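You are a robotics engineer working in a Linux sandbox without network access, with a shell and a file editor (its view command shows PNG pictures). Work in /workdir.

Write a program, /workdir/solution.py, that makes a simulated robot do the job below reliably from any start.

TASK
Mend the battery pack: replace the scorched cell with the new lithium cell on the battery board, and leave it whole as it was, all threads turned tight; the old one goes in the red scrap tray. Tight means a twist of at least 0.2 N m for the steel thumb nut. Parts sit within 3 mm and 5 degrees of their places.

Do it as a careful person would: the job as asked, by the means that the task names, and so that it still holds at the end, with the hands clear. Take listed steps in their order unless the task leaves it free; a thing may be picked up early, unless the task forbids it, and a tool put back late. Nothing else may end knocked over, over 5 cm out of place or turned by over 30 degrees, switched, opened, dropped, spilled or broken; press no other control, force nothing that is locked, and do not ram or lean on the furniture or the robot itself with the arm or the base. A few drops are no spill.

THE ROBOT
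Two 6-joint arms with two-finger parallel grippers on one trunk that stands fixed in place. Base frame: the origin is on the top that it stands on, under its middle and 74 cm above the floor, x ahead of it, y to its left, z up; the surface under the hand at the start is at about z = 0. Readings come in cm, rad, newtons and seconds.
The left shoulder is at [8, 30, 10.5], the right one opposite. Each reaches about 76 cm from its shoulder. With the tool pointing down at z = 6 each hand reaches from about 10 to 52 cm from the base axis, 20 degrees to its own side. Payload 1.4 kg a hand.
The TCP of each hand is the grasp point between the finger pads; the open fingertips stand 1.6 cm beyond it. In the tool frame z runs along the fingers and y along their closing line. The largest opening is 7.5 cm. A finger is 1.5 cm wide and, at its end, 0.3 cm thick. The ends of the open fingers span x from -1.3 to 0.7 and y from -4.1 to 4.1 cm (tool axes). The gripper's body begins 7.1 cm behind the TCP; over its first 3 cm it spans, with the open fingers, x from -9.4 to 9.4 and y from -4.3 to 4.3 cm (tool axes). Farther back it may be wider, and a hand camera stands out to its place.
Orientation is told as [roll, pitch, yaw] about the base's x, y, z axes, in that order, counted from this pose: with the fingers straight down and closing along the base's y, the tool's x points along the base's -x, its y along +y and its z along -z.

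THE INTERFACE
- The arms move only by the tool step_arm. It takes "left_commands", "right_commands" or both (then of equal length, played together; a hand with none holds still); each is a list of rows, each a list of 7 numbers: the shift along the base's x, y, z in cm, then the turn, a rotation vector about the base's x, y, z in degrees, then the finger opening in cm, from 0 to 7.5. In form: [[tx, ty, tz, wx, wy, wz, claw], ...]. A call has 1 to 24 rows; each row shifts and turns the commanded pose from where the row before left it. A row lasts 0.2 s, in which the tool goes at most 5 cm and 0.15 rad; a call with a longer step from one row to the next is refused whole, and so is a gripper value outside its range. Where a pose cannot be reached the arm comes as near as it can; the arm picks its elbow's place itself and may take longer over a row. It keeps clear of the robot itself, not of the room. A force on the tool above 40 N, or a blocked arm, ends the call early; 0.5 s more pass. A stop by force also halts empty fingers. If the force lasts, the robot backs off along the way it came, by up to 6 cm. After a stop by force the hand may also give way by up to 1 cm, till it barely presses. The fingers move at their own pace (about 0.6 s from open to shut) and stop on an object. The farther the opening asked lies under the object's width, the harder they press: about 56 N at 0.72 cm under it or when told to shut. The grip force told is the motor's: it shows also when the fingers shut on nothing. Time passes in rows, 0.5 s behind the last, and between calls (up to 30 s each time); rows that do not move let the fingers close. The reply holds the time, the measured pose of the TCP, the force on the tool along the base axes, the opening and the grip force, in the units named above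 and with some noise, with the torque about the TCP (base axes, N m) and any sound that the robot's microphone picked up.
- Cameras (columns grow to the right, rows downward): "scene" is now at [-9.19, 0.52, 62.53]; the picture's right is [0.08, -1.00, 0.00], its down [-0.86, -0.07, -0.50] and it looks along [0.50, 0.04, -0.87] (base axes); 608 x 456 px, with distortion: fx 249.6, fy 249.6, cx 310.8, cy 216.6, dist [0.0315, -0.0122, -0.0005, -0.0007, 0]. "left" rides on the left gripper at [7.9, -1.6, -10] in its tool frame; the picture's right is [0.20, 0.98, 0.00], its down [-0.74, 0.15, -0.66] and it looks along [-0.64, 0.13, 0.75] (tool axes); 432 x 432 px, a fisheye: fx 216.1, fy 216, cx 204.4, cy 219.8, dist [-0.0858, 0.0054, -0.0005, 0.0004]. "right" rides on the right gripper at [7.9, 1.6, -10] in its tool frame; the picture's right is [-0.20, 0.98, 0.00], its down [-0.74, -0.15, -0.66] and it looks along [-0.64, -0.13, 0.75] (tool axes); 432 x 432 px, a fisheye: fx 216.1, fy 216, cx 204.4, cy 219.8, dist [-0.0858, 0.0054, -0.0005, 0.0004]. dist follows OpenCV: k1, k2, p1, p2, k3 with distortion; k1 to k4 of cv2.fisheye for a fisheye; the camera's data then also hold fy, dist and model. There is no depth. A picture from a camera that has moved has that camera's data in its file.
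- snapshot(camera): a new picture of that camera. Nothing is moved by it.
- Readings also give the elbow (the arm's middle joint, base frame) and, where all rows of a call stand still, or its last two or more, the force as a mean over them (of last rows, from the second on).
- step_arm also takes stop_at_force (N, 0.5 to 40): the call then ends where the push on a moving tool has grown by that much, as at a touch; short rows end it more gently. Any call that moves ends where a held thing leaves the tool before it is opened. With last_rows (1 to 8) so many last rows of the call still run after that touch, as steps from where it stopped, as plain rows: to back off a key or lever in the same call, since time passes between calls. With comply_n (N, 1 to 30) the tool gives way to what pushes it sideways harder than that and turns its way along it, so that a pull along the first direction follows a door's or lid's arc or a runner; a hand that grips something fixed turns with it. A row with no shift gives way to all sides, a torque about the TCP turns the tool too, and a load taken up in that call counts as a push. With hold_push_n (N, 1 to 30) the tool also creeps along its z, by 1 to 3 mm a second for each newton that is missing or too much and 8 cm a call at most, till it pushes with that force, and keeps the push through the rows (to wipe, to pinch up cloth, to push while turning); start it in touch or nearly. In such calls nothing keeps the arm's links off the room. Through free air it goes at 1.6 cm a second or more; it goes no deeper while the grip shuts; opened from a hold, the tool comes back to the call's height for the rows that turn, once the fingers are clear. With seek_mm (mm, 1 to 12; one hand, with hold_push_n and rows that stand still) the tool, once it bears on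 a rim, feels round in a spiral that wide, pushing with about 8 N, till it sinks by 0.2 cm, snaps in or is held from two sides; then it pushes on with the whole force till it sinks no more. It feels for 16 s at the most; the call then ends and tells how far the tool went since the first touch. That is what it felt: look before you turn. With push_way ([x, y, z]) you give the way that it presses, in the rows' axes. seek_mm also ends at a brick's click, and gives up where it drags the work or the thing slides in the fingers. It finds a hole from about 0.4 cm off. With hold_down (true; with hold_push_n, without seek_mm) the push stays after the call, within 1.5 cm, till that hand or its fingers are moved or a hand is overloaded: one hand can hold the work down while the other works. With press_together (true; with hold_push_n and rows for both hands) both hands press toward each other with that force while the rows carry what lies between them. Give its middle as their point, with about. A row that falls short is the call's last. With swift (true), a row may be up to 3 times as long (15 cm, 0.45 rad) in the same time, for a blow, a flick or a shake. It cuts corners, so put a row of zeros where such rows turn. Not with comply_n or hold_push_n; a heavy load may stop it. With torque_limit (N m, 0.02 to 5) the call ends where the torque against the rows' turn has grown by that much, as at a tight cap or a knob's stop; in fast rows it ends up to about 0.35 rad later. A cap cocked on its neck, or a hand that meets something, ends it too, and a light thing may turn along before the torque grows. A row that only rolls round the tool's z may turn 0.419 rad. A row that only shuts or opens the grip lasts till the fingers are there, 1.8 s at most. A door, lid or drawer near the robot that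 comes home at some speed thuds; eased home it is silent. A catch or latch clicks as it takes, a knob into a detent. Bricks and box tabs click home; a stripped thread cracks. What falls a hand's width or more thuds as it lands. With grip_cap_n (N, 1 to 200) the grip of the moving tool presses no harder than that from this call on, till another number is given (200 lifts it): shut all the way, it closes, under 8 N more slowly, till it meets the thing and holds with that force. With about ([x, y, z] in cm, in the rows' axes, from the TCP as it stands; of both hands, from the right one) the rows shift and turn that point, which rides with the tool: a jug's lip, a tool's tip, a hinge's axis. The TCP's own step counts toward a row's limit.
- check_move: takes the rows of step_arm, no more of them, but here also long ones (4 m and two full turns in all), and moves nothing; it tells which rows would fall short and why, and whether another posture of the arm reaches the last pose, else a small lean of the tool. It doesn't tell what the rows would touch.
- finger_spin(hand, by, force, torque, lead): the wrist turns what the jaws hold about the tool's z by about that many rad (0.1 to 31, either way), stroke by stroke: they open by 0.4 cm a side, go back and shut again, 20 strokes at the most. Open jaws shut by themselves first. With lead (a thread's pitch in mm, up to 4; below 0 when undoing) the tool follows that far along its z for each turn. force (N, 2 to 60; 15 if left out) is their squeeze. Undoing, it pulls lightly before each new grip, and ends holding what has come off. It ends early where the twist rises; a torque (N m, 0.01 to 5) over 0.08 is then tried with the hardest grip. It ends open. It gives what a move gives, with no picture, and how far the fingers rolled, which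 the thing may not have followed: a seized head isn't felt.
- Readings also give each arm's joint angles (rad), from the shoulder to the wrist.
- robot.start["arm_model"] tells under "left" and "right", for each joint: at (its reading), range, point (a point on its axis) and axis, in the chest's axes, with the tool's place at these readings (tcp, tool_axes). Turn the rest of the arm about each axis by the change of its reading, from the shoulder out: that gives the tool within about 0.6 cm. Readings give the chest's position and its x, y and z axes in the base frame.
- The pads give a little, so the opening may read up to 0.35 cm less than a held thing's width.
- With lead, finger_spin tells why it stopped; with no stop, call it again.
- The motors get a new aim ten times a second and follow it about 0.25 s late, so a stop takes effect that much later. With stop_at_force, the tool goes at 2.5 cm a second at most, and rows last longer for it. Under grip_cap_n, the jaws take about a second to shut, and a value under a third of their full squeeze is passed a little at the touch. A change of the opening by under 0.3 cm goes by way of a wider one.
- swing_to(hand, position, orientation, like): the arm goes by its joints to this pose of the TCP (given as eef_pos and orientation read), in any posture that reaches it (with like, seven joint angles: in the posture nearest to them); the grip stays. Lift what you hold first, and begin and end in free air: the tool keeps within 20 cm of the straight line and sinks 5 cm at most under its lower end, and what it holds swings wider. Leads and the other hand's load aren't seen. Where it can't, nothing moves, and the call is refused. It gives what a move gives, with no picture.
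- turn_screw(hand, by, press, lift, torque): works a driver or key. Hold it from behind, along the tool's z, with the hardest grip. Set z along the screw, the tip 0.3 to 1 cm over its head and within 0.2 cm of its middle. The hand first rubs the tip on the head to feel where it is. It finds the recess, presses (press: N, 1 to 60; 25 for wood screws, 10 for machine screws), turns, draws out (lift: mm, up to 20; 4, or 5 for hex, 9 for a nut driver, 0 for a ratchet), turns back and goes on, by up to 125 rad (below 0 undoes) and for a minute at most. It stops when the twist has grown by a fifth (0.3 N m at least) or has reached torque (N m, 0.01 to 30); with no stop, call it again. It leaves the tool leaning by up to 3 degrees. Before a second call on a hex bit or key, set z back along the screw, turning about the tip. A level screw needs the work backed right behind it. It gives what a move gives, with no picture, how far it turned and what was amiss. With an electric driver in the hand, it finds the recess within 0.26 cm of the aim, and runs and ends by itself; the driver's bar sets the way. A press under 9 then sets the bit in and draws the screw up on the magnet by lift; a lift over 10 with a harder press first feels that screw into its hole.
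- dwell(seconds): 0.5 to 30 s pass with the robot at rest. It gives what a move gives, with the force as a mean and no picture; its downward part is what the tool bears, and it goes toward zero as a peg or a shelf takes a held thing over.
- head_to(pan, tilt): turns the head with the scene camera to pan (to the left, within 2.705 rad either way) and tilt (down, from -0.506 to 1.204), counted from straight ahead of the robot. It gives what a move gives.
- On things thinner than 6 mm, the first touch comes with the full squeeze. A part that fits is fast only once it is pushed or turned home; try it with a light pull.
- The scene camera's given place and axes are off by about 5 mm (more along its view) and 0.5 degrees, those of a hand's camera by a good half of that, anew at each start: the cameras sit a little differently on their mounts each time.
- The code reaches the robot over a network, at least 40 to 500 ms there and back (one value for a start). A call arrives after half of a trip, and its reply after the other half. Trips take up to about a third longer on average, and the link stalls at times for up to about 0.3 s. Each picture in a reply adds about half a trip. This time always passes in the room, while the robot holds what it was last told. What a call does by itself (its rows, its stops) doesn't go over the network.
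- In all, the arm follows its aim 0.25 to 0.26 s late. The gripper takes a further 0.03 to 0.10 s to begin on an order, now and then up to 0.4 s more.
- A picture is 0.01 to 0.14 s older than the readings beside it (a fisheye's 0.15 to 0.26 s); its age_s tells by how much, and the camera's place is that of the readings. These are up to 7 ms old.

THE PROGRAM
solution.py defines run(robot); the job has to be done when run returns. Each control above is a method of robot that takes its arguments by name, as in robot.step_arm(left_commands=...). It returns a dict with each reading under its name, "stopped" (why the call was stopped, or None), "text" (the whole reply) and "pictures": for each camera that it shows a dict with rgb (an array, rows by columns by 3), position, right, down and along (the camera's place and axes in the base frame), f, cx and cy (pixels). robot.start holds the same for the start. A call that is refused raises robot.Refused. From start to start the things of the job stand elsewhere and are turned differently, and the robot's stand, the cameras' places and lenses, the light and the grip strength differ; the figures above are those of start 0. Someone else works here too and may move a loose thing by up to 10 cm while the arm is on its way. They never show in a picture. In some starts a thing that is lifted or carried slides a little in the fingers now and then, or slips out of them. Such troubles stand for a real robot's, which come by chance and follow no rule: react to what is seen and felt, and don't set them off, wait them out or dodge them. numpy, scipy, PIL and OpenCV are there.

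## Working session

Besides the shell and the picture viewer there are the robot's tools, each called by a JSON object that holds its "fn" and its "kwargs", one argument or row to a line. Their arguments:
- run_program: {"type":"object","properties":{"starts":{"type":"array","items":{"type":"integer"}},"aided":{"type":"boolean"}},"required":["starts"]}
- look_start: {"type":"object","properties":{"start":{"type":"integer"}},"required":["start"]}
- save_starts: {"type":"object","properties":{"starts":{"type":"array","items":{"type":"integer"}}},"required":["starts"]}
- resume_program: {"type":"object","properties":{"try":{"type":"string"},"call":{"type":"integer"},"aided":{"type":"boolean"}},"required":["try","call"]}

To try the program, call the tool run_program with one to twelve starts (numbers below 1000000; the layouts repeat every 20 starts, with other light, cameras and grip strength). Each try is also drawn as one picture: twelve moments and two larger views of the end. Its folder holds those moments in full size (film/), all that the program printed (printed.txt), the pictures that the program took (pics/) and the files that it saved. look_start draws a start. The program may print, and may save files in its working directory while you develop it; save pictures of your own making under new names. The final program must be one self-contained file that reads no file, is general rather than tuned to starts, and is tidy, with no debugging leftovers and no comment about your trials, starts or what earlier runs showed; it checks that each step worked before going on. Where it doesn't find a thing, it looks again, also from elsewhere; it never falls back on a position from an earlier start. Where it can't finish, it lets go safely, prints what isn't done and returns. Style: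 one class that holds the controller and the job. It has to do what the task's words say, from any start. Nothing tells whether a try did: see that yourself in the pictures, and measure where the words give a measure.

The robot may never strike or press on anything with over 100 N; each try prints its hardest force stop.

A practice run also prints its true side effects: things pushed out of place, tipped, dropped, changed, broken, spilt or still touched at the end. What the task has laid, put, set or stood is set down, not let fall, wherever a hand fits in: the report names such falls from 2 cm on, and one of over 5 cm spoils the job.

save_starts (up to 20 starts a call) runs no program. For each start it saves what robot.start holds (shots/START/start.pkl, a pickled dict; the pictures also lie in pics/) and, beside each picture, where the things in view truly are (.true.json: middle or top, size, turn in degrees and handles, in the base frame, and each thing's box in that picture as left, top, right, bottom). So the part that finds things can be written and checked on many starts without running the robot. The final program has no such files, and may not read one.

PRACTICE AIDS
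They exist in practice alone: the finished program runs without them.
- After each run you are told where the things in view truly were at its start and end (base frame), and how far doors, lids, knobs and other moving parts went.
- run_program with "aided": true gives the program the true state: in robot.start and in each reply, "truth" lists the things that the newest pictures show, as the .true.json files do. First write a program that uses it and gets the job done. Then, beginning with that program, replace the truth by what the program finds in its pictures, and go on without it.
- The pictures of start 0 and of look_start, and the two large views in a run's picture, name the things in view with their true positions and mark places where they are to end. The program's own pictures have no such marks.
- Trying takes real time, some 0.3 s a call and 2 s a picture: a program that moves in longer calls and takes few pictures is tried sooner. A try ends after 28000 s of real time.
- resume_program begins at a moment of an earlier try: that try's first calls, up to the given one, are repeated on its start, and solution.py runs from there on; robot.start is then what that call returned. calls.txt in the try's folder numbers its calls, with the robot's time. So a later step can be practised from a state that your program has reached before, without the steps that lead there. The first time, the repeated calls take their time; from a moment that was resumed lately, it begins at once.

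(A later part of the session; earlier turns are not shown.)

```bash
cd /workdir; ls; ls runs; wc -l dev/*.py solution.py; cat dev/core.py
```

```text
__pycache__
dev
kin.py
mont.py
pics
runs
shots
show.sh
solution.py
start0
v
zoom.py
002_start0
003_start0
004_start9
005_start0
006_start0
   57 dev/ba.py
   28 dev/cam.py
  556 dev/core.py
   37 dev/dbg.py
   33 dev/dev.py
   46 dev/fing.py
   33 dev/kerr.py
   13 dev/stiff.py
   19 dev/t1.py
   45 dev/t2.py
   19 dev/t3.py
   44 dev/t4.py
   15 dev/tb.py
  174 dev/vis.py
   37 solution.py
 1156 total
from types import SimpleNamespace as Record

import cv2
import numpy as np
from numpy.linalg import inv, norm
from scipy.spatial.transform import Rotation
from scipy.special import expit

# Lengths are in cm. The board frame has its origin on the desk under the middle of the pack,
# x away from the robot and y along the row of cells. A pose is a 4 x 4 matrix.
MAT_TOP = 1.0
MAT = ((-12, -36, 0), (18, 36, MAT_TOP))
PLATE = ((-4.2, -9.5, 1), (4.2, 9.5, 1.55))
BASE = ((-1.56, -8, 1.6), (1.56, 8, 2.15))
SOCKETS = ((-1.5, -5.1, 2.2), (1.5, 5.1, 3.4))
PLUG = ((-3.35, -6.77, 1.55), (-1.85, -5.23, 2.4))
STAND = ((-2.63, -26.62, 1), (.63, -17.38, 2.6))
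RESTS = (((6.5, -16, 1), (11.5, -15, 2)), ((6.5, -25, 1), (11.5, -24, 2)))
POST_Y, POST_RADIUS, POST_TOP, STUD_TOP = 6.8, .5, 8.7, 10.5
SLOT_Y, SLOT_FLOOR = (3.6, 1.2, -1.2, -3.6), 2.2
PACK_SOLIDS = (SOCKETS, PLUG, ((-.9, -4.5, 3), (.9, 4.5, POST_TOP)),
               *[((-.5, y - .5, 2.4), (.5, y + .5, POST_TOP)) for y in (POST_Y, -POST_Y)])
CELL_RADIUS, CELL_LENGTH = .9, 6.5
NUT_RADIUS, NUT_HEIGHT = 1.3, 1.4
BAR_HALF = np.array([1.3, 8.2, .5])

# Outline of one finger in the tool frame, with y counted from its pad.
FINGER_TIP = 1.65
FINGER_OUTER = ((.58, .385, 1.29), (.66, .755, -1.18), (.71, 1.627, -3.41))
FINGER_INNER = ((-1.2, .1, 1.29), (-2.13, .1, .09), (-3.09, .1, -1.41), (-4.41, .1, -3.41))
TOOL_DOWN = np.diag([-1., 1., -1.])
JOINTS = [0, 1, 3, 4, 5, 6]
PLAY = np.array([.008, .017, .016, .010, .013, .013])    # joint lag from friction, rad
LEVER = np.array([33., 30., 33., 19., 17., 8.])          # tool travel for a joint's rad

# Colour classes that lie on the inner side of an edge.
ANY, BLUE, NOT_BLUE, ORANGE, YELLOW, DARK, RED, GREEN, WRAP = range(9)


def pose(R=None, p=(0, 0, 0)):
    T = np.eye(4)
    if R is not None:
        T[:3, :3] = R[:3, :3]
    T[:3, 3] = p
    return T


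def shift(x=0., y=0., z=0.):
    return pose(p=(x, y, z))


def turn(v):
    return cv2.Rodrigues(np.array(v, float))[0]


def rotvec(R):
    return Rotation.from_matrix(R[:3, :3]).as_rotvec()


def apply(T, points):
    return np.asarray(points, float) @ T[:3, :3].T + T[:3, 3]


def unit(v):
    return v / (norm(v, axis=-1, keepdims=True) + 1e-12)


def gap(A, B):
    """The shift and the turn that lead from pose B to pose A."""
    return np.r_[A[:3, 3] - B[:3, 3], rotvec(A[:3, :3] @ B[:3, :3].T)]


def moved(T, step):
    return pose(turn(step[3:]) @ T[:3, :3], T[:3, 3] + step[:3])


def nudge(x, pivot=(0, 0, 0)):
    """A small shift x[:3] and a turn x[3:6] about the pivot."""
    R = turn(x[3:6])
    return pose(R, np.add(x[:3], pivot) - R @ pivot)


def tool_pose(p, yaw=0., lean=0.):
    """Fingers down at p, turned by yaw and leant about their closing line."""
    return pose(turn([0, 0, yaw]) @ turn([0, -lean, 0]) @ TOOL_DOWN, p)


def camera_pose(pic):
    u, _, vt = np.linalg.svd(np.array([pic['right'], pic['down'], pic['along']]).T)
    return pose(u @ vt, pic['position'])


def project(pic, points):
    x, y, z = np.moveaxis(points, -1, 0)
    k = pic['dist']
    if pic['model'] == 'fisheye':
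        r = np.hypot(x, y) + 1e-12
        angle = np.minimum(np.arctan2(r, z), 1.8)
        scale = angle * np.polyval([*k[3::-1], 1], angle ** 2) / r
        u, v = x * scale, y * scale
    else:
        a, b = x / np.maximum(z, 1e-3), y / np.maximum(z, 1e-3)
        r2 = np.minimum(a * a + b * b, 3)
        scale = 1 + r2 * (k[0] + r2 * (k[1] + r2 * k[4]))
        u = a * scale + 2 * k[2] * a * b + k[3] * (r2 + 2 * a * a)
        v = b * scale + 2 * k[3] * a * b + k[2] * (r2 + 2 * b * b)
    return np.stack([pic['f'] * u + pic['cx'], pic['fy'] * v + pic['cy']], -1)


def sample(image, pixels):
    flat = np.clip(pixels, -9, 9999).reshape(-1, 2).astype(np.float32)
    grid = np.pad(flat, ((0, 256 - len(flat) % 256), (0, 0))).reshape(-1, 256, 2)
    values = cv2.remap(image, grid, None, cv2.INTER_LINEAR).reshape(-1, *image.shape[2:])
    return values[:len(flat)].reshape(pixels.shape[:-1] + image.shape[2:])


# An outline is an array with one row for each point: place, tangent, outward way, colour class.
def line(a, b, outward, colour, step):
    a, b = np.asarray(a, float), np.asarray(b, float)
    n = max(1, int(norm(b - a) / step))
    points = a + (np.arange(n)[:, None] + .5) / n * (b - a)
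    return np.hstack([points, np.tile([*unit(b - a), *outward, colour], (n, 1))])


def arc(radius, z, colour, n, middle=0., span=2 * np.pi, y=0.):
    angle = middle + span * ((np.arange(n) + .5) / n - .5)
    c, s, zero = np.cos(angle), np.sin(angle), np.zeros(n)
    return np.stack([radius * c, y + radius * s, zero + z, -s, c, zero, c, s, zero, zero + colour], 1)


def box_outline(box, eye, colour, step):
    """The silhouette of a box from eye or, with no eye, the rim of its top."""
    low, high = np.array(box, float)
    rows = []
    for i, j, k in ((0, 1, 2), (1, 0, 2), (2, 0, 1)):
        for sj, sk in ((-1, -1), (-1, 1), (1, -1), (1, 1)):
            outward = np.zeros(3)
            outward[j], outward[k] = sj, sk
            a = np.where(outward > 0, high, low)
            b = a.copy()
            a[i], b[i] = low[i] + .15, high[i] - .15
            if eye is None:
                wanted, outward[2] = i != 2 and sk > 0, 0
            else:
                wanted = (sj * (eye[j] - a[j]) > 0) != (sk * (eye[k] - a[k]) > 0)
            if wanted and b[i] > a[i]:
                rows.append(line(a, b, outward, colour, step))
    return np.vstack(rows)


def carried(T, outline):
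    return np.hstack([apply(T, outline[:, :3]), outline[:, 3:6] @ T[:3, :3].T, outline[:, 6:9] @ T[:3, :3].T,
                      outline[:, 9:]])


def hidden(points, eye, box, margin=.12):
    """Which points lie behind the box as seen from eye."""
    way = eye - points + 1e-9
    a, b = (np.array(box[0]) - margin - points) / way, (np.array(box[1]) + margin - points) / way
    near, far = np.minimum(a, b).max(-1), np.maximum(a, b).min(-1)
    return (near < far) & (near > 0) & (near < 1)


class Trouble(Exception):
    """A step that did not work out."""


class Core:
    def __init__(self, robot):
        self.robot = robot
        self.board = None
        self.hands = [self.make_hand(name) for name in ('left', 'right')]
        self.pack = np.eye(4)
        self.things = []
        self.take(robot.start)

    # ---------------------------------------------------------------- pictures

    def make_view(self, pic, T):
        """Colour maps of a picture, balanced on the mat. T leads from the board to the camera."""
        rgb = pic['rgb'].astype(np.float32)
        log = np.log(cv2.GaussianBlur(rgb, (0, 0), .8) + 6)
        free = np.zeros(rgb.shape[:2], np.float32)
        free[3:-3, 3:-3] = 1
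        if pic['model'] == 'fisheye':
            rows, columns = np.indices(free.shape)
            free *= np.hypot(columns - pic['cx'], rows - pic['cy']) < .97 * pic['f']
        grid = project(pic, apply(T, [(x, y, MAT_TOP) for x in range(-10, 17, 2) for y in range(-34, 35, 2)]))
        tones = sample(log, grid)[sample(free, grid) > .9]
        if len(tones) < 10:
            tones = log[free > 0]
        tones = tones[tones[:, 1] >= np.percentile(tones[:, 1], 30)]
        blueness = tones[:, 2] - tones[:, 0]
        mat = np.median(tones[blueness >= np.median(blueness)], 0)
        r, g, b = np.moveaxis(log - mat, 2, 0)
        blue = expit((.17 - np.hypot(b - r, 1.5 * (b - g))) / .03) * expit((g + .75) / .1)
        red = expit((r - g - .8) / .1) * expit((b - g + .3) / .08)
        green = expit((g - r - .2) / .06) * expit((g - b - .15) / .05)
        maps = {BLUE: blue, NOT_BLUE: 1 - blue, RED: red, GREEN: green, WRAP: np.maximum(red, green),
                ORANGE: expit((r - b - .85) / .08) * expit((r - g - .48) / .05),
                YELLOW: expit((g - b - .55) / .08) * expit((.45 - r + g) / .05),
                DARK: expit((-g - .4) / .1)}
        balanced = cv2.GaussianBlur(rgb, (0, 0), .6) * (100 / np.exp(mat))
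        return Record(pic=pic, T=T, rgb=balanced, maps=maps, free=free, lens=free, log=log - mat)

    def find_edges(self, view, outline, reach, free):
        """For each point of an outline (camera frame) the nearest fitting edge, within reach pixels."""
        points = outline[:, :3]
        at = project(view.pic, points)
        along = unit(project(view.pic, points + .02 * outline[:, 3:6]) - at)
        outward = project(view.pic, points + .02 * outline[:, 6:9]) - at
        across = along[:, ::-1] * [1, -1]
        across *= np.sign((outward * across).sum(1))[:, None]
        steps = np.arange(-reach - 2, reach + 2.1, .5)
        scan = at[:, None] + steps[:, None] * across[:, None]
        colour = sum(sample(view.rgb, scan + d * along[:, None]) for d in (-1, 0, 1)) / 3
        slope = norm(colour[:, 5:-3] - colour[:, 3:-5], axis=2)
        fitting = np.ones_like(slope)
        for kind in set(outline[:, 9].astype(int)) - {ANY}:
            member = sample(view.maps[kind], scan[outline[:, 9] == kind])
            fitting[outline[:, 9] == kind] = member[:, :-8] - member[:, 8:]
        peak = np.zeros(slope.shape, bool)
        peak[:, 1:-1] = (slope[:, 1:-1] >= slope[:, :-2]) & (slope[:, 1:-1] > slope[:, 2:])
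        score = fitting * np.sqrt(slope) / (1 + (steps[4:-4] / reach) ** 2 / 2)
        score *= peak & (fitting > .3) & (slope > 3)
        i, j = np.arange(len(points)), np.clip(score.argmax(1), 1, score.shape[1] - 2)
        a, b, c = slope[i, j - 1], slope[i, j], slope[i, j + 1]
        offset = steps[4:-4][j] + np.clip(.25 * (a - c) / (a - 2 * b + c - 1e-6), -.25, .25)
        seen = sample(free, at) > .9
        return at + offset[:, None] * across, across, seen & (score.max(1) > 0), seen

    def align(self, view, place, outlines, spread, reaches, free=None):
        """Fits unknowns x, each within about its spread, so that outlines lie on the picture's edges.

        place(x) gives a pose (body to camera) for each body, outlines one function of the eye for each."""
        spread = np.array(spread, float)
        loose, x = np.flatnonzero(spread), np.zeros(len(spread))

        def miss(x):
            points = np.vstack([apply(T, part[:, :3]) for T, part in zip(place(x), parts)])
            return ((project(view.pic, points[found]) - hit[found]) * across[found]).sum(1)

        for reach in reaches:
            parts = [outline(inv(T)[:3, 3]) for T, outline in zip(place(x), outlines)]
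            rows = np.vstack([carried(T, part) for T, part in zip(place(x), parts)])
            hit, across, found, seen = self.find_edges(view, rows, reach, view.free if free is None else free)
            for scale in (reach / 2, reach / 3, reach / 5, reach / 5):
                e = miss(x)
                J = np.stack([(miss(x + 1e-4 * np.eye(len(x))[k]) - e) / 1e-4 for k in loose], 1)
                weight = 1 / (1 + (e / scale) ** 2) / (2 * scale) ** 2
                H = J.T @ (J * weight[:, None]) + np.diag(spread[loose] ** -2)
                x[loose] -= np.linalg.solve(H, J.T @ (weight * e) + x[loose] / spread[loose] ** 2)
        e, doubt, good = miss(x), np.zeros(len(x)), found.copy()
        doubt[loose], good[found] = np.sqrt(np.diag(inv(H))), abs(e) < .8
        cuts = np.cumsum([len(part) for part in parts])[:-1]
        return Record(T=place(x)[0], poses=place(x), x=x, doubt=doubt, good=good.sum(),
                      share=good.sum() / max(1, seen.sum()),
                      each=[(g.sum(), s.sum()) for g, s in zip(np.split(good, cuts), np.split(seen, cuts))],
                      e=e, hit=hit[found], allrows=rows[seen])

    def unhidden(self, T, rows, eye, but=None):
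        """The points of an outline at pose T that no known thing hides."""
        points, eye = apply(T, rows[:, :3]), apply(T, eye)
        solids = [(self.pack, box) for box in PACK_SOLIDS]
        solids += [(thing.T, thing.box) for thing in self.things if thing.T is not None and thing is not but]
        keep = np.ones(len(rows), bool)
        for frame, box in solids:
            keep &= ~hidden(apply(inv(frame), points), apply(inv(frame), eye), box)
        return rows[keep]

    def board_outline(self, eye):
        rows = [box_outline(MAT, None, BLUE, 1.)] + [box_outline(box, eye, NOT_BLUE, .5) for box in (STAND, *RESTS)]
        return self.unhidden(np.eye(4), np.vstack(rows), eye)

    def pack_outline(self, eye):
        base = box_outline(BASE, eye, ORANGE, .35)
        base = base[(abs(base[:, 1]) > 5.3) | (base[:, 2] < BASE[0][2] + .01)]
        rows = np.vstack([box_outline(PLATE, None, NOT_BLUE, .4), base, box_outline(PLUG, eye, YELLOW, .3)])
        return self.unhidden(self.pack, rows, eye)

    def locate(self, view, guess, spread, reaches, pivot):
        """Fits the camera's pose over the board and the pack's place on it."""
        def place(x):
            T = guess @ nudge(x, pivot)
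            return T, T @ self.pack @ nudge([x[6], x[7], 0, 0, 0, x[8]])
        return self.align(view, place, (self.board_outline, self.pack_outline), [*spread, .25, .25, .025], reaches)

    def finger_outline(self, width):
        rows = []
        for side in (-1, 1):
            for corners, outward, step in ((FINGER_OUTER, side, .2), (FINGER_INNER, -side, .25)):
                corners = (np.array(corners) + [0, width / 2, 0]) * [1, side, 1]
                rows += [line(a, b, (0, outward, 0), ANY, step) for a, b in zip(corners, corners[1:])]
            a, b = np.array([(.58, width / 2 + y, FINGER_TIP) for y in (.14, .22)]) * [1, side, 1]
            rows.append(line(a, b, (0, 0, 1), ANY, .02))
        return np.vstack(rows)

    def mask_gripper(self, view, hand):
        """Takes the hand's own fingers and body out of the picture's free area."""
        mask = np.zeros(view.free.shape, np.uint8)
        finger = np.array([(.6, 0, FINGER_TIP), (.6, .33, FINGER_TIP), (-1, 0, FINGER_TIP), (-1, .33, FINGER_TIP),
                           *FINGER_OUTER, *FINGER_INNER, (.8, 0, -6.5), (.8, 2.7, -5), (.8, 2.7, -7), (-6, 0, -7)])
        parts = [(part + [0, hand.width / 2, 0]) * [1, side, 1]
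                 for part in (finger[[0, 1, 2, 3, 4, 5, 7, 8, 9]], finger[[5, 6, 8, 9, 10, 11, 12, 13, 14]])
                 for side in (-1, 1)]
        parts += [np.array([(x, y + dy, z) for x in (-5, 1) for dy in (0, 2.5) for z in (-5.3, -14)])
                  for y in (-5, -2.5, 0, 2.5)]
        for part in parts:
            pixels = project(view.pic, apply(hand.mount, part))
            cv2.fillConvexPoly(mask, cv2.convexHull(np.round(pixels).astype(np.int32)), 1)
        view.free = view.lens * (1 - cv2.dilate(mask, np.ones((7, 7), np.uint8)))

    def board_score(self, view, poses):
        """How well the mat's blue agrees with each of these board-to-camera poses."""
        rim = np.vstack([box_outline(MAT, None, 1, 1.5), box_outline(PLATE, None, -1, .8),
                         box_outline(STAND, None, -1, .8)])
        points = np.vstack([rim[:, :3] - .9 * rim[:, 6:9], rim[:, :3] + .9 * rim[:, 6:9]])
        blue = cv2.GaussianBlur(view.maps[BLUE], (0, 0), 1.5)
        pixels = project(view.pic, np.einsum('nij,kj->nki', poses[:, :3, :3], points) + poses[:, None, :3, 3])
        inner, outer = np.split(sample(blue, pixels), 2, axis=1)
        seen = np.minimum(*np.split(sample(view.free, pixels), 2, axis=1))
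        return ((inner - outer) * seen * rim[:, 9]).sum(1)

    def find_board(self, pic):
        """The board's pose in the base frame from a picture of the scene camera, or None."""
        eye = inv(camera_pose(pic))
        view = self.make_view(pic, eye @ shift(30, 0))
        best = np.array([32., 0., 0.])
        for span, step in (((16, 24, .3), (1.5, 1.5, .1)), ((1.5, 1.5, .08), (.5, .5, .02))):
            grid = np.stack(np.meshgrid(*[np.arange(-a, a + 1e-6, b) for a, b in zip(span, step)]), -1)
            grid = best + grid.reshape(-1, 3)
            poses = np.array([eye @ pose(turn([0, 0, yaw]), (x, y, 0)) for x, y, yaw in grid])
            pick = self.board_score(view, poses).argmax()
            best = grid[pick]
        view = self.make_view(pic, poses[pick])
        fit = self.locate(view, view.T, [2, 2, 1, .015, .015, .1], (5, 3, 2, 1.5), (0, 0, 0))
        self.debug('board', view, fit)
        if fit.good < 90 or fit.share < .35:
            return None
        found = inv(eye) @ fit.T
        return pose(turn([0, 0, rotvec(found)[2]]), [*found[:2, 3], 0])

    def look(self, hand):
        """Takes a picture with the hand's camera and learns from it where the hand truly is."""
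        pic = self.robot.snapshot(camera=hand.name)['pictures'][hand.name]
        view = self.make_view(pic, hand.mount @ inv(self.where(hand)))
        self.mask_gripper(view, hand)
        self.carry(hand)
        tcp = self.where(hand)[:3, 3]
        fit = None
        if hand.sights:
            fit = self.locate(view, view.T, [1] * 3 + [.04] * 3, (7, 4, 2, 1.5), tcp)
        if fit is None or fit.share < .6:
            steps = np.radians(np.arange(-8, 8.1, 1.6))
            poses = np.array([view.T @ shift(*tcp) @ pose(turn([a, b, c])) @ shift(*-tcp)
                              for a in steps for b in steps for c in steps])
            best = poses[self.board_score(view, poses).argmax()]
            fit = self.locate(view, best, [1.5] * 3 + [.06] * 3, (12, 8, 5, 3, 2, 1.5), tcp)
        view.located = fit.good >= 80 and fit.share >= .5 and fit.doubt[:3].max() < .25
        self.debug('look', view, fit, hand)
        if view.located:
            view.T = fit.T
            if fit.each[1][0] > 50:
                self.pack = inv(fit.T) @ fit.poses[1]
            self.learn(hand, inv(fit.T) @ hand.mount)
        return view

    def debug(self, *a):
        pass

    def carry(self, hand):
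        if hand.load is not None:
            hand.load.T = self.where(hand) @ hand.grip

    def calibrate(self, hand):
        """Finds how the camera sits on the hand from the open fingers in its picture."""
        view = self.look(hand)
        fit = self.align(view, lambda x: [hand.mount @ nudge(x, inv(hand.mount)[:3, 3])],
                         [lambda eye: self.finger_outline(hand.width)], [.4] * 3 + [.005] * 3,
                         (12, 7, 4, 2, 1.5), view.lens)
        self.debug('fingers', view, fit, hand)
        if not view.located or fit.share < .7:
            return False
        hand.mount, hand.sights = fit.T, []
        self.learn(hand, inv(view.T) @ hand.mount)
        return True

    # ---------------------------------------------------------------- the arms

    def make_hand(self, name):
        start = self.robot.start
        model = start['arm_model'][name]
        chest = pose(np.array(start['chest axes']).T, start['chest position'])
        hand = Record(name=name, zero=np.array(model['at'])[JOINTS], limits=np.array(model['range'])[JOINTS],
                      points=apply(chest, model['point'])[JOINTS],
                      axes=unit(np.array(model['axis'])[JOINTS] @ chest[:3, :3].T),
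                      tool=chest @ pose(turn(rotvec(np.array(model['tool_axes']).T)), model['tcp']),
                      errors=np.zeros(9), sights=[], slack=np.zeros(6), load=None, grip=None,
                      claw=7.5)
        hand.q = hand.home = hand.zero.copy()
        hand.mount = inv(camera_pose(start['pictures'][name])) @ self.read_pose(start, name)
        return hand

    def read_pose(self, reply, name):
        R = Rotation.from_euler('xyz', reply[name + '_orientation']).as_matrix()
        return pose(R @ TOOL_DOWN, reply[name + '_eef_pos'])

    def chain(self, hand, q):
        """The tool's pose in the base frame at these joint angles, and its Jacobian."""
        T, axes, points = np.eye(4), [], []
        for axis, point, angle in zip(hand.axes, hand.points, q - hand.zero):
            axes.append(T[:3, :3] @ axis)
            points.append(apply(T, point))
            R = turn(axis * angle)
            T = T @ pose(R, point - R @ point)
        T = T @ hand.tool
        return T, np.hstack([np.cross(axes, T[:3, 3] - points), axes]).T

    def model(self, hand, q, exact=True):
        """The tool's true pose in the board frame at these joint readings, and its Jacobian."""
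        T, J = self.chain(hand, q + hand.errors[:6])
        to_board = inv(self.board)
        T = shift(*hand.errors[6:]) @ to_board @ T
        if exact and hand.sights:
            age = np.arange(len(hand.sights))[::-1]
            far = (((hand.sight_q - q) * [1, 1, 1, 1, 1, .4]) ** 2).sum(1)
            weight = 1 / (far + .004 * (1 + np.minimum(age, 8))) ** 2
            T = moved(T, weight @ hand.rests / (weight.sum() + 1 / .2 ** 2))
        return T, np.kron(np.eye(2), to_board[:3, :3]) @ J

    def where(self, hand):
        return self.model(hand, hand.q)[0]

    def learn(self, hand, true):
        """Fits the joints' offsets and the arm's place to all sights; the rest belongs to the last one."""
        hand.sights.append((hand.q.copy(), true))
        weight = 1 / np.array([.15] * 3 + [.008] * 3)
        prior = 1 / np.array([.035] * 6 + [1., 1., .3])
        for _ in range(2):
            A, b = [np.diag(prior)], [-prior * hand.errors]
            for q, seen in hand.sights:
                T, J = self.model(hand, q, exact=False)
                A.append(np.hstack([J, np.eye(6)[:, :3]]) * weight[:, None])
                b.append(gap(seen, T) * weight)
            hand.errors = hand.errors + np.linalg.lstsq(np.vstack(A), np.concatenate(b), rcond=None)[0]
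        hand.sight_q = np.array([q for q, _ in hand.sights])
        hand.rests = np.array([gap(seen, self.model(hand, q, exact=False)[0]) for q, seen in hand.sights])
        self.carry(hand)

    def solve(self, hand, goal, q=None, margin=.03):
        """Joint readings that bring the tool to the goal's place, and as near to its turn as they can."""
        low, high = hand.limits[:, 0] + margin, hand.limits[:, 1] - margin
        q = np.clip(hand.q if q is None else q, low, high)
        weight = np.array([1., 1., 1., 2., 2., 2.])
        for _ in range(40):
            T, J = self.model(hand, q)
            A, e = J * weight[:, None], gap(goal, T) * weight
            loose = np.ones(6, bool)
            for _ in range(3):
                step = np.zeros(6)
                step[loose] = np.linalg.solve(A[:, loose].T @ A[:, loose] + .02 * np.eye(loose.sum()),
                                              A[:, loose].T @ e)
                stuck = ((q >= high) & (step > 0)) | ((q <= low) & (step < 0))
                if not stuck.any():
                    break
                loose &= ~stuck
            q = np.clip(q + step * min(1, .4 / (abs(step).max() + 1e-9)), low, high)
            if abs(step).max() < 1e-4:
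                break
        return q

    def take(self, reply):
        """Keeps the readings of a reply."""
        for hand in self.hands:
            if hand.name + '_eef_pos' in reply:
                read = self.read_pose(reply, hand.name)
                q = np.array(reply[hand.name + '_joint angles'])[JOINTS]
                T, J = self.chain(hand, q)
                hand.q = q + np.linalg.lstsq(J, gap(read, T), rcond=1e-4)[0]
                hand.width = reply[hand.name + '_gripper_width']
                hand.squeeze = reply[hand.name + '_grip_force']
                hand.force = np.array(reply[hand.name + '_contact_force'])
                hand.moment = np.array(reply[hand.name + '_moment'])
        return reply

    def play(self, hand, aims, claw=None, still=1, **options):
        """Sends the motors through these joint aims, one row each."""
        if claw is not None:
            hand.claw = claw
        poses = [self.chain(hand, q)[0] for q in [hand.q + hand.slack, *aims]]
        rows = []
        for a, b in zip(poses, poses[1:]):
            step = gap(b, a)
            n = int(max(norm(step[:3]) / 4.5, norm(step[3:]) / .145)) + 1
            rows += [[*(step[:3] / n).tolist(), *np.degrees(step[3:] / n).tolist(), hand.claw]] * n
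        rows += [[0.] * 6 + [hand.claw]] * still
        last = aims[-1] if len(aims) else hand.q + hand.slack
        for first in range(0, len(rows), 24):
            reply = self.take(self.robot.step_arm(**{hand.name + '_commands': rows[first:first + 24]}, **options))
            reply['short'] = 'out of reach' in reply['text']
            if reply['stopped'] or reply['short']:
                hand.slack = np.zeros(6)
                break
        else:
            hand.slack = last - hand.q
        return reply

    def lead(self, hand, path, least=.03):
        """Aims for a path of joint angles, each ahead by the lag that friction will cause."""
        aims, slack, before = [], hand.slack.copy(), hand.q
        for q in path:
            way = np.sign(q - before) * (abs(q - before) * LEVER > least)
            slack = np.where(way == 0, slack, way * np.clip(way * slack, PLAY, 1.6 * PLAY))
            aims.append(np.clip(q + slack, hand.limits[:, 0] + .008, hand.limits[:, 1] - .008))
            before = np.where(way == 0, before, q)
        return aims

    def path(self, hand, goal, pace=3., start=None):
        """Joint angles along the straight line to the goal, pace cm apart."""
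        start = hand.q if start is None else start
        end = self.solve(hand, goal, start)
        a, b = self.model(hand, start)[0], self.model(hand, end)[0]
        step = gap(b, a)
        n = int(max(norm(step[:3]) / pace, norm(step[3:]) / .12, abs(end - start).max() / .15)) + 1
        path = []
        for s in np.arange(1, n) / n:
            q = start + s * (end - start)
            path.append(self.solve(hand, pose(self.model(hand, q)[0], a[:3, 3] + s * step[:3]), q))
        return path + [end]

    def move(self, hand, *goals, pace=3., claw=None, still=1, **options):
        """Moves through free air along straight lines through the goals."""
        path = []
        for goal in goals:
            path += self.path(hand, goal, pace, path[-1] if path else None)
        before = path[max(0, len(path) - 3)] if len(path) > 2 else hand.q
        reply = self.play(hand, self.lead(hand, path), claw, still, **options)
        if not (reply['stopped'] or reply['short']):
            went = hand.q - before
            hand.slack = np.where(abs(went) > PLAY, np.sign(went) * PLAY, hand.slack)
        return reply

    def settle(self, hand, goal, within=.08, tries=5):
        """Creeps up to the goal by the readings; returns how far off the tool is left."""
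        end = self.solve(hand, goal)
        goal = self.model(hand, end)[0]
        for n in range(tries + 1):
            off = gap(goal, self.where(hand))
            self.debug('settle', hand, off, end)
            if n == tries or max(norm(off[:3]), 8 * norm(off[3:])) < within:
                return norm(off[:3])
            before, want = hand.q, end - hand.q
            way = np.sign(want) * (abs(want) * LEVER > .4 * within)
            slack = way * np.maximum(way * hand.slack, .85 * PLAY)
            aim = np.where(way == 0, hand.q + hand.slack, end + slack)
            self.play(hand, [np.clip(aim, hand.limits[:, 0] + .008, hand.limits[:, 1] - .008)], still=0)
```

```bash
cd /workdir; cat dev/dev.py dev/dbg.py solution.py show.sh mont.py zoom.py
```

```text
import sys; sys.path.insert(0,'/workdir/dev')
from dbg import *
def wrap(M,Base):
    class D(Base):
        quiet=False
        def __init__(s,robot):
            s.k=0; s.views=[]
            super().__init__(Spy(robot))
        def debug(s,k,*a):
            if k=='settle':
                hand,off,end=a
                if not s.quiet: print('     settle',off[:3],np.degrees(off[3:]),'dq',np.round(1000*(end-hand.q)),'slack',np.round(1000*hand.slack))
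                return
            view,fit=a[:2]
            s.k+=1
            if k=='look':
                hand=a[2]
                print(' look',s.k,hand.name,fit.good,round(fit.share,2),'doubt',fit.doubt[:3].max().round(3),'off',fit.x[:3],np.degrees(fit.x[3:6]),'pack',(M.inv(fit.T)@fit.poses[1])[:2,3],np.degrees(M.rotvec(M.inv(fit.T)@fit.poses[1])[2]).round(1),'TCP',fmt(M,M.inv(fit.T)@hand.mount),'w',hand.width)
                s.views.append(dict(k=s.k,pic=view.pic,T=fit.T,pack=M.inv(fit.T)@fit.poses[1],hand=hand.name,mount=hand.mount,width=hand.width,q=hand.q,truth=s.robot.truth,n=s.robot.n,grip=hand.grip,load=getattr(hand.load,'name',None)))
            else: print(' ',k,s.k,fit.good,round(fit.share,2),fit.x[:3],np.degrees(fit.x[3:]),'doubt',fit.doubt[:3],np.degrees(fit.doubt[3:]))
            cv2.imwrite('d%03d_%s.jpg'%(s.k,k.replace(' ','_')),draw(M,view,[fit],2),[cv2.IMWRITE_JPEG_QUALITY,90])
        def tr(s,*names):
            for t in s.robot.truth or []:
                if any(n in t['name'] for n in names): print('      truth',t['name'],np.array(t['centre'])-s.H,t['yaw'],t['tilt'])
        def save(s):
            pickle.dump(s.views,open('views.pkl','wb')); print('real time',round(time.time()-s.robot.t0))
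        def dump(s,name):
            d={k:v for k,v in s.__dict__.items() if k not in('robot','views')}
            pickle.dump(d,open('state_%s.pkl'%name,'wb')); print('STATE',name,'at call',s.robot.n)
        @classmethod
        def load(cls,robot,path):
            s=cls.__new__(cls); s.__dict__.update(pickle.load(open(path,'rb'))); s.robot=Spy(robot); s.views=[]; s.take(robot.start); return s
    return D
import pickle,time,os,numpy as np,cv2
np.set_printoptions(suppress=True,linewidth=220,precision=2)
def draw(M,view,fits,scale=3,crop=None):
    im = view.pic['rgb'][:, :, ::-1]
    im = (255 * (im / 255.) ** .7).astype(np.uint8)
    im = cv2.resize(im, None, fx=scale, fy=scale, interpolation=cv2.INTER_CUBIC)
    for f in fits:
        for u in M.project(view.pic, f.allrows[:, :3]):
            cv2.circle(im, tuple(np.round((u + .5) * scale - .5).astype(int).tolist()), 1, (0, 255, 255), -1)
        for u, e in zip(f.hit, f.e):
            cv2.circle(im, tuple(np.round((u + .5) * scale - .5).astype(int).tolist()), 1, (0, 255, 0) if abs(e) < .8 else (0, 0, 255), -1)
    if view.pic['model'] == 'fisheye': im = im[::-1, ::-1]
    if crop: im = im[crop[1] * scale:crop[3] * scale, crop[0] * scale:crop[2] * scale]
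    return np.ascontiguousarray(im)
class Spy:
    """logs every call"""
    def __init__(s,robot):
        s.r=robot; s.start=robot.start; s.Refused=robot.Refused; s.n=0; s.last=robot.start; s.truth=robot.start.get('truth'); s.t0=time.time()
    def __getattr__(s,name):
        def f(**k):
            r=getattr(s.r,name)(**k); s.n+=1
            if r.get('truth'): s.truth=r['truth']
            if 'clock' in r: s.last=r
            known=('clock','left_','right_','chest','head pan','taken')
            extra=[l for l in r['text'].split('\n') if not l.startswith(known) and 'joints allow' not in l]
            opts={a:b for a,b in k.items() if 'commands' not in a}
            if name not in('step_arm','snapshot') or opts and name!='snapshot' or extra or r['stopped']:
                h=k.get('hand') or ('left' if 'left_commands' in k else 'right')
                print('   #%d %s %s | %s | %s | w %s g %s F %s M %s t %s'%(s.n,name,opts,r['stopped'],' / '.join(extra),r.get(h+'_gripper_width'),r.get(h+'_grip_force'),r.get(h+'_contact_force'),r.get(h+'_moment'),r.get('clock')))
            return r
        return f
def fmt(M,T):
    R=T[:3,:3]@M.TOOL_DOWN
    return '%s tilt %s yaw %.1f'%(T[:3,3],np.degrees(R[:2,2]),np.degrees(np.arctan2(R[1,0],R[0,0])))
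def fmto(T):
    R=T[:3,:3]
    return '%s tilt %s yaw %.1f'%(T[:3,3],np.degrees(R[:2,2]),np.degrees(np.arctan2(R[1,0],R[0,0])))
import sys; sys.path.insert(0,'/workdir/dev')
import core as M
from core import *
from dev import *
def run(robot):
    c=wrap(M,Core)(robot)
    try: go(c)
    finally: c.save()
def go(c):
    robot=c.robot; c.quiet=True
    c.H=np.r_[[t for t in robot.truth if t['name']=='cell holder'][0]['centre'][:2],0]
    c.board=c.find_board(robot.start['pictures']['scene'])
    c.things.append(Record(name='bar',T=shift(0,0,9.2),box=(-BAR_HALF,BAR_HALF)))
    h=c.hands[1]
    c.move(h,tool_pose((0,-20,14)),still=2); print(c.calibrate(h))
    def at(yaw,z): return c.pack@shift(0,-6.8,z)@tool_pose((0,0,0),np.radians(yaw))@shift(.15,0,-FINGER_TIP)
    a,b=-45,125
    z=9.7
    def sweep(y0,y1,z0,z1,claw):
        path=[];q=h.q
        for s in np.linspace(0,1,23)[1:]:
            q=c.solve(h,at(y0+s*(y1-y0),z0+s*(z1-z0)),q); path.append(q)
        r=c.play(h,c.lead(h,path),claw)
        print('  sweep',fmt(M,c.where(h)),'want',at(y1,z1)[:3,3],h.q,h.force,h.moment,h.width,'slack',np.round(1000*h.slack))
    c.move(h,at(b,12.3),claw=4.2,still=2); c.look(h)
    sweep(b,a,12.3,12.3,4.2); c.look(h)
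    g=at(a,z+.3); c.move(h,g,pace=1); c.look(h); c.settle(h,g,.12,2)
    for k in range(14):
        c.play(h,[],claw=1.9,still=3)
        sweep(a,b,z+.3,z+.3+.05,1.9); c.look(h); c.tr('nut')
        nut=[t for t in robot.truth if 'nut' in t['name'] and t['centre'][1]<c.H[1]][0]
        z=nut['centre'][2]-.7
        c.dump('s%d'%k)
        if z>10.55: break
        c.play(h,[],claw=4.2,still=1)
        sweep(b,a,z+.45,z+.3,4.2); c.settle(h,at(a,z+.3),.15,1)
        if k<3: c.look(h)
#!/bin/bash
d=$(ls -d /workdir/runs/* | tail -1); [ -n "$1" ] && d=$(ls -d /workdir/runs/$1*); echo $d; cut -c1-${W:-260} $d/printed.txt
import sys,glob,cv2,numpy as np
def mont(files,out,cols=4,scale=1.0,rot=True,crop=None):
    ims=[]
    for f in files:
        im=cv2.imread(f)
        if crop: im=im[crop[1]:crop[3],crop[0]:crop[2]]
        if 'scene' in f: im=cv2.resize(im,(432,432) if not crop else im.shape[1::-1])
        elif rot: im=im[::-1,::-1]
        im=cv2.resize(im,None,fx=scale,fy=scale,interpolation=cv2.INTER_CUBIC).copy()
        cv2.putText(im,f.split('/')[-1][:-4],(3,14),0,0.5,(0,255,255),1)
        ims.append(im)
    while len(ims)%cols: ims.append(np.zeros_like(ims[0]))
    cv2.imwrite(out,np.vstack([np.hstack(ims[i:i+cols]) for i in range(0,len(ims),cols)]))
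if __name__=='__main__':
    mont(sys.argv[4:],sys.argv[1],int(sys.argv[2]),float(sys.argv[3]))
import sys,cv2,numpy as np
# zoom.py out scale file x0 y0 x1 y1 ...   (coordinates in the upright picture)
out=sys.argv[1]; sc=float(sys.argv[2]); a=sys.argv[3:]
ims=[]
for i in range(0,len(a),5):
    im=cv2.imread(a[i])
    if 'scene' not in a[i] and 'film' not in a[i]: im=im[::-1,::-1]
    x0,y0,x1,y1=map(int,a[i+1:i+5])
    c=im[y0:y1,x0:x1]
    c=(255*(c/255.)**0.7).astype(np.uint8)
    ims.append(cv2.resize(c,None,fx=sc,fy=sc,interpolation=cv2.INTER_CUBIC))
H=max(i.shape[0] for i in ims)
cv2.imwrite(out,np.hstack([np.pad(i,((0,H-i.shape[0]),(0,4),(0,0))) for i in ims]))
```

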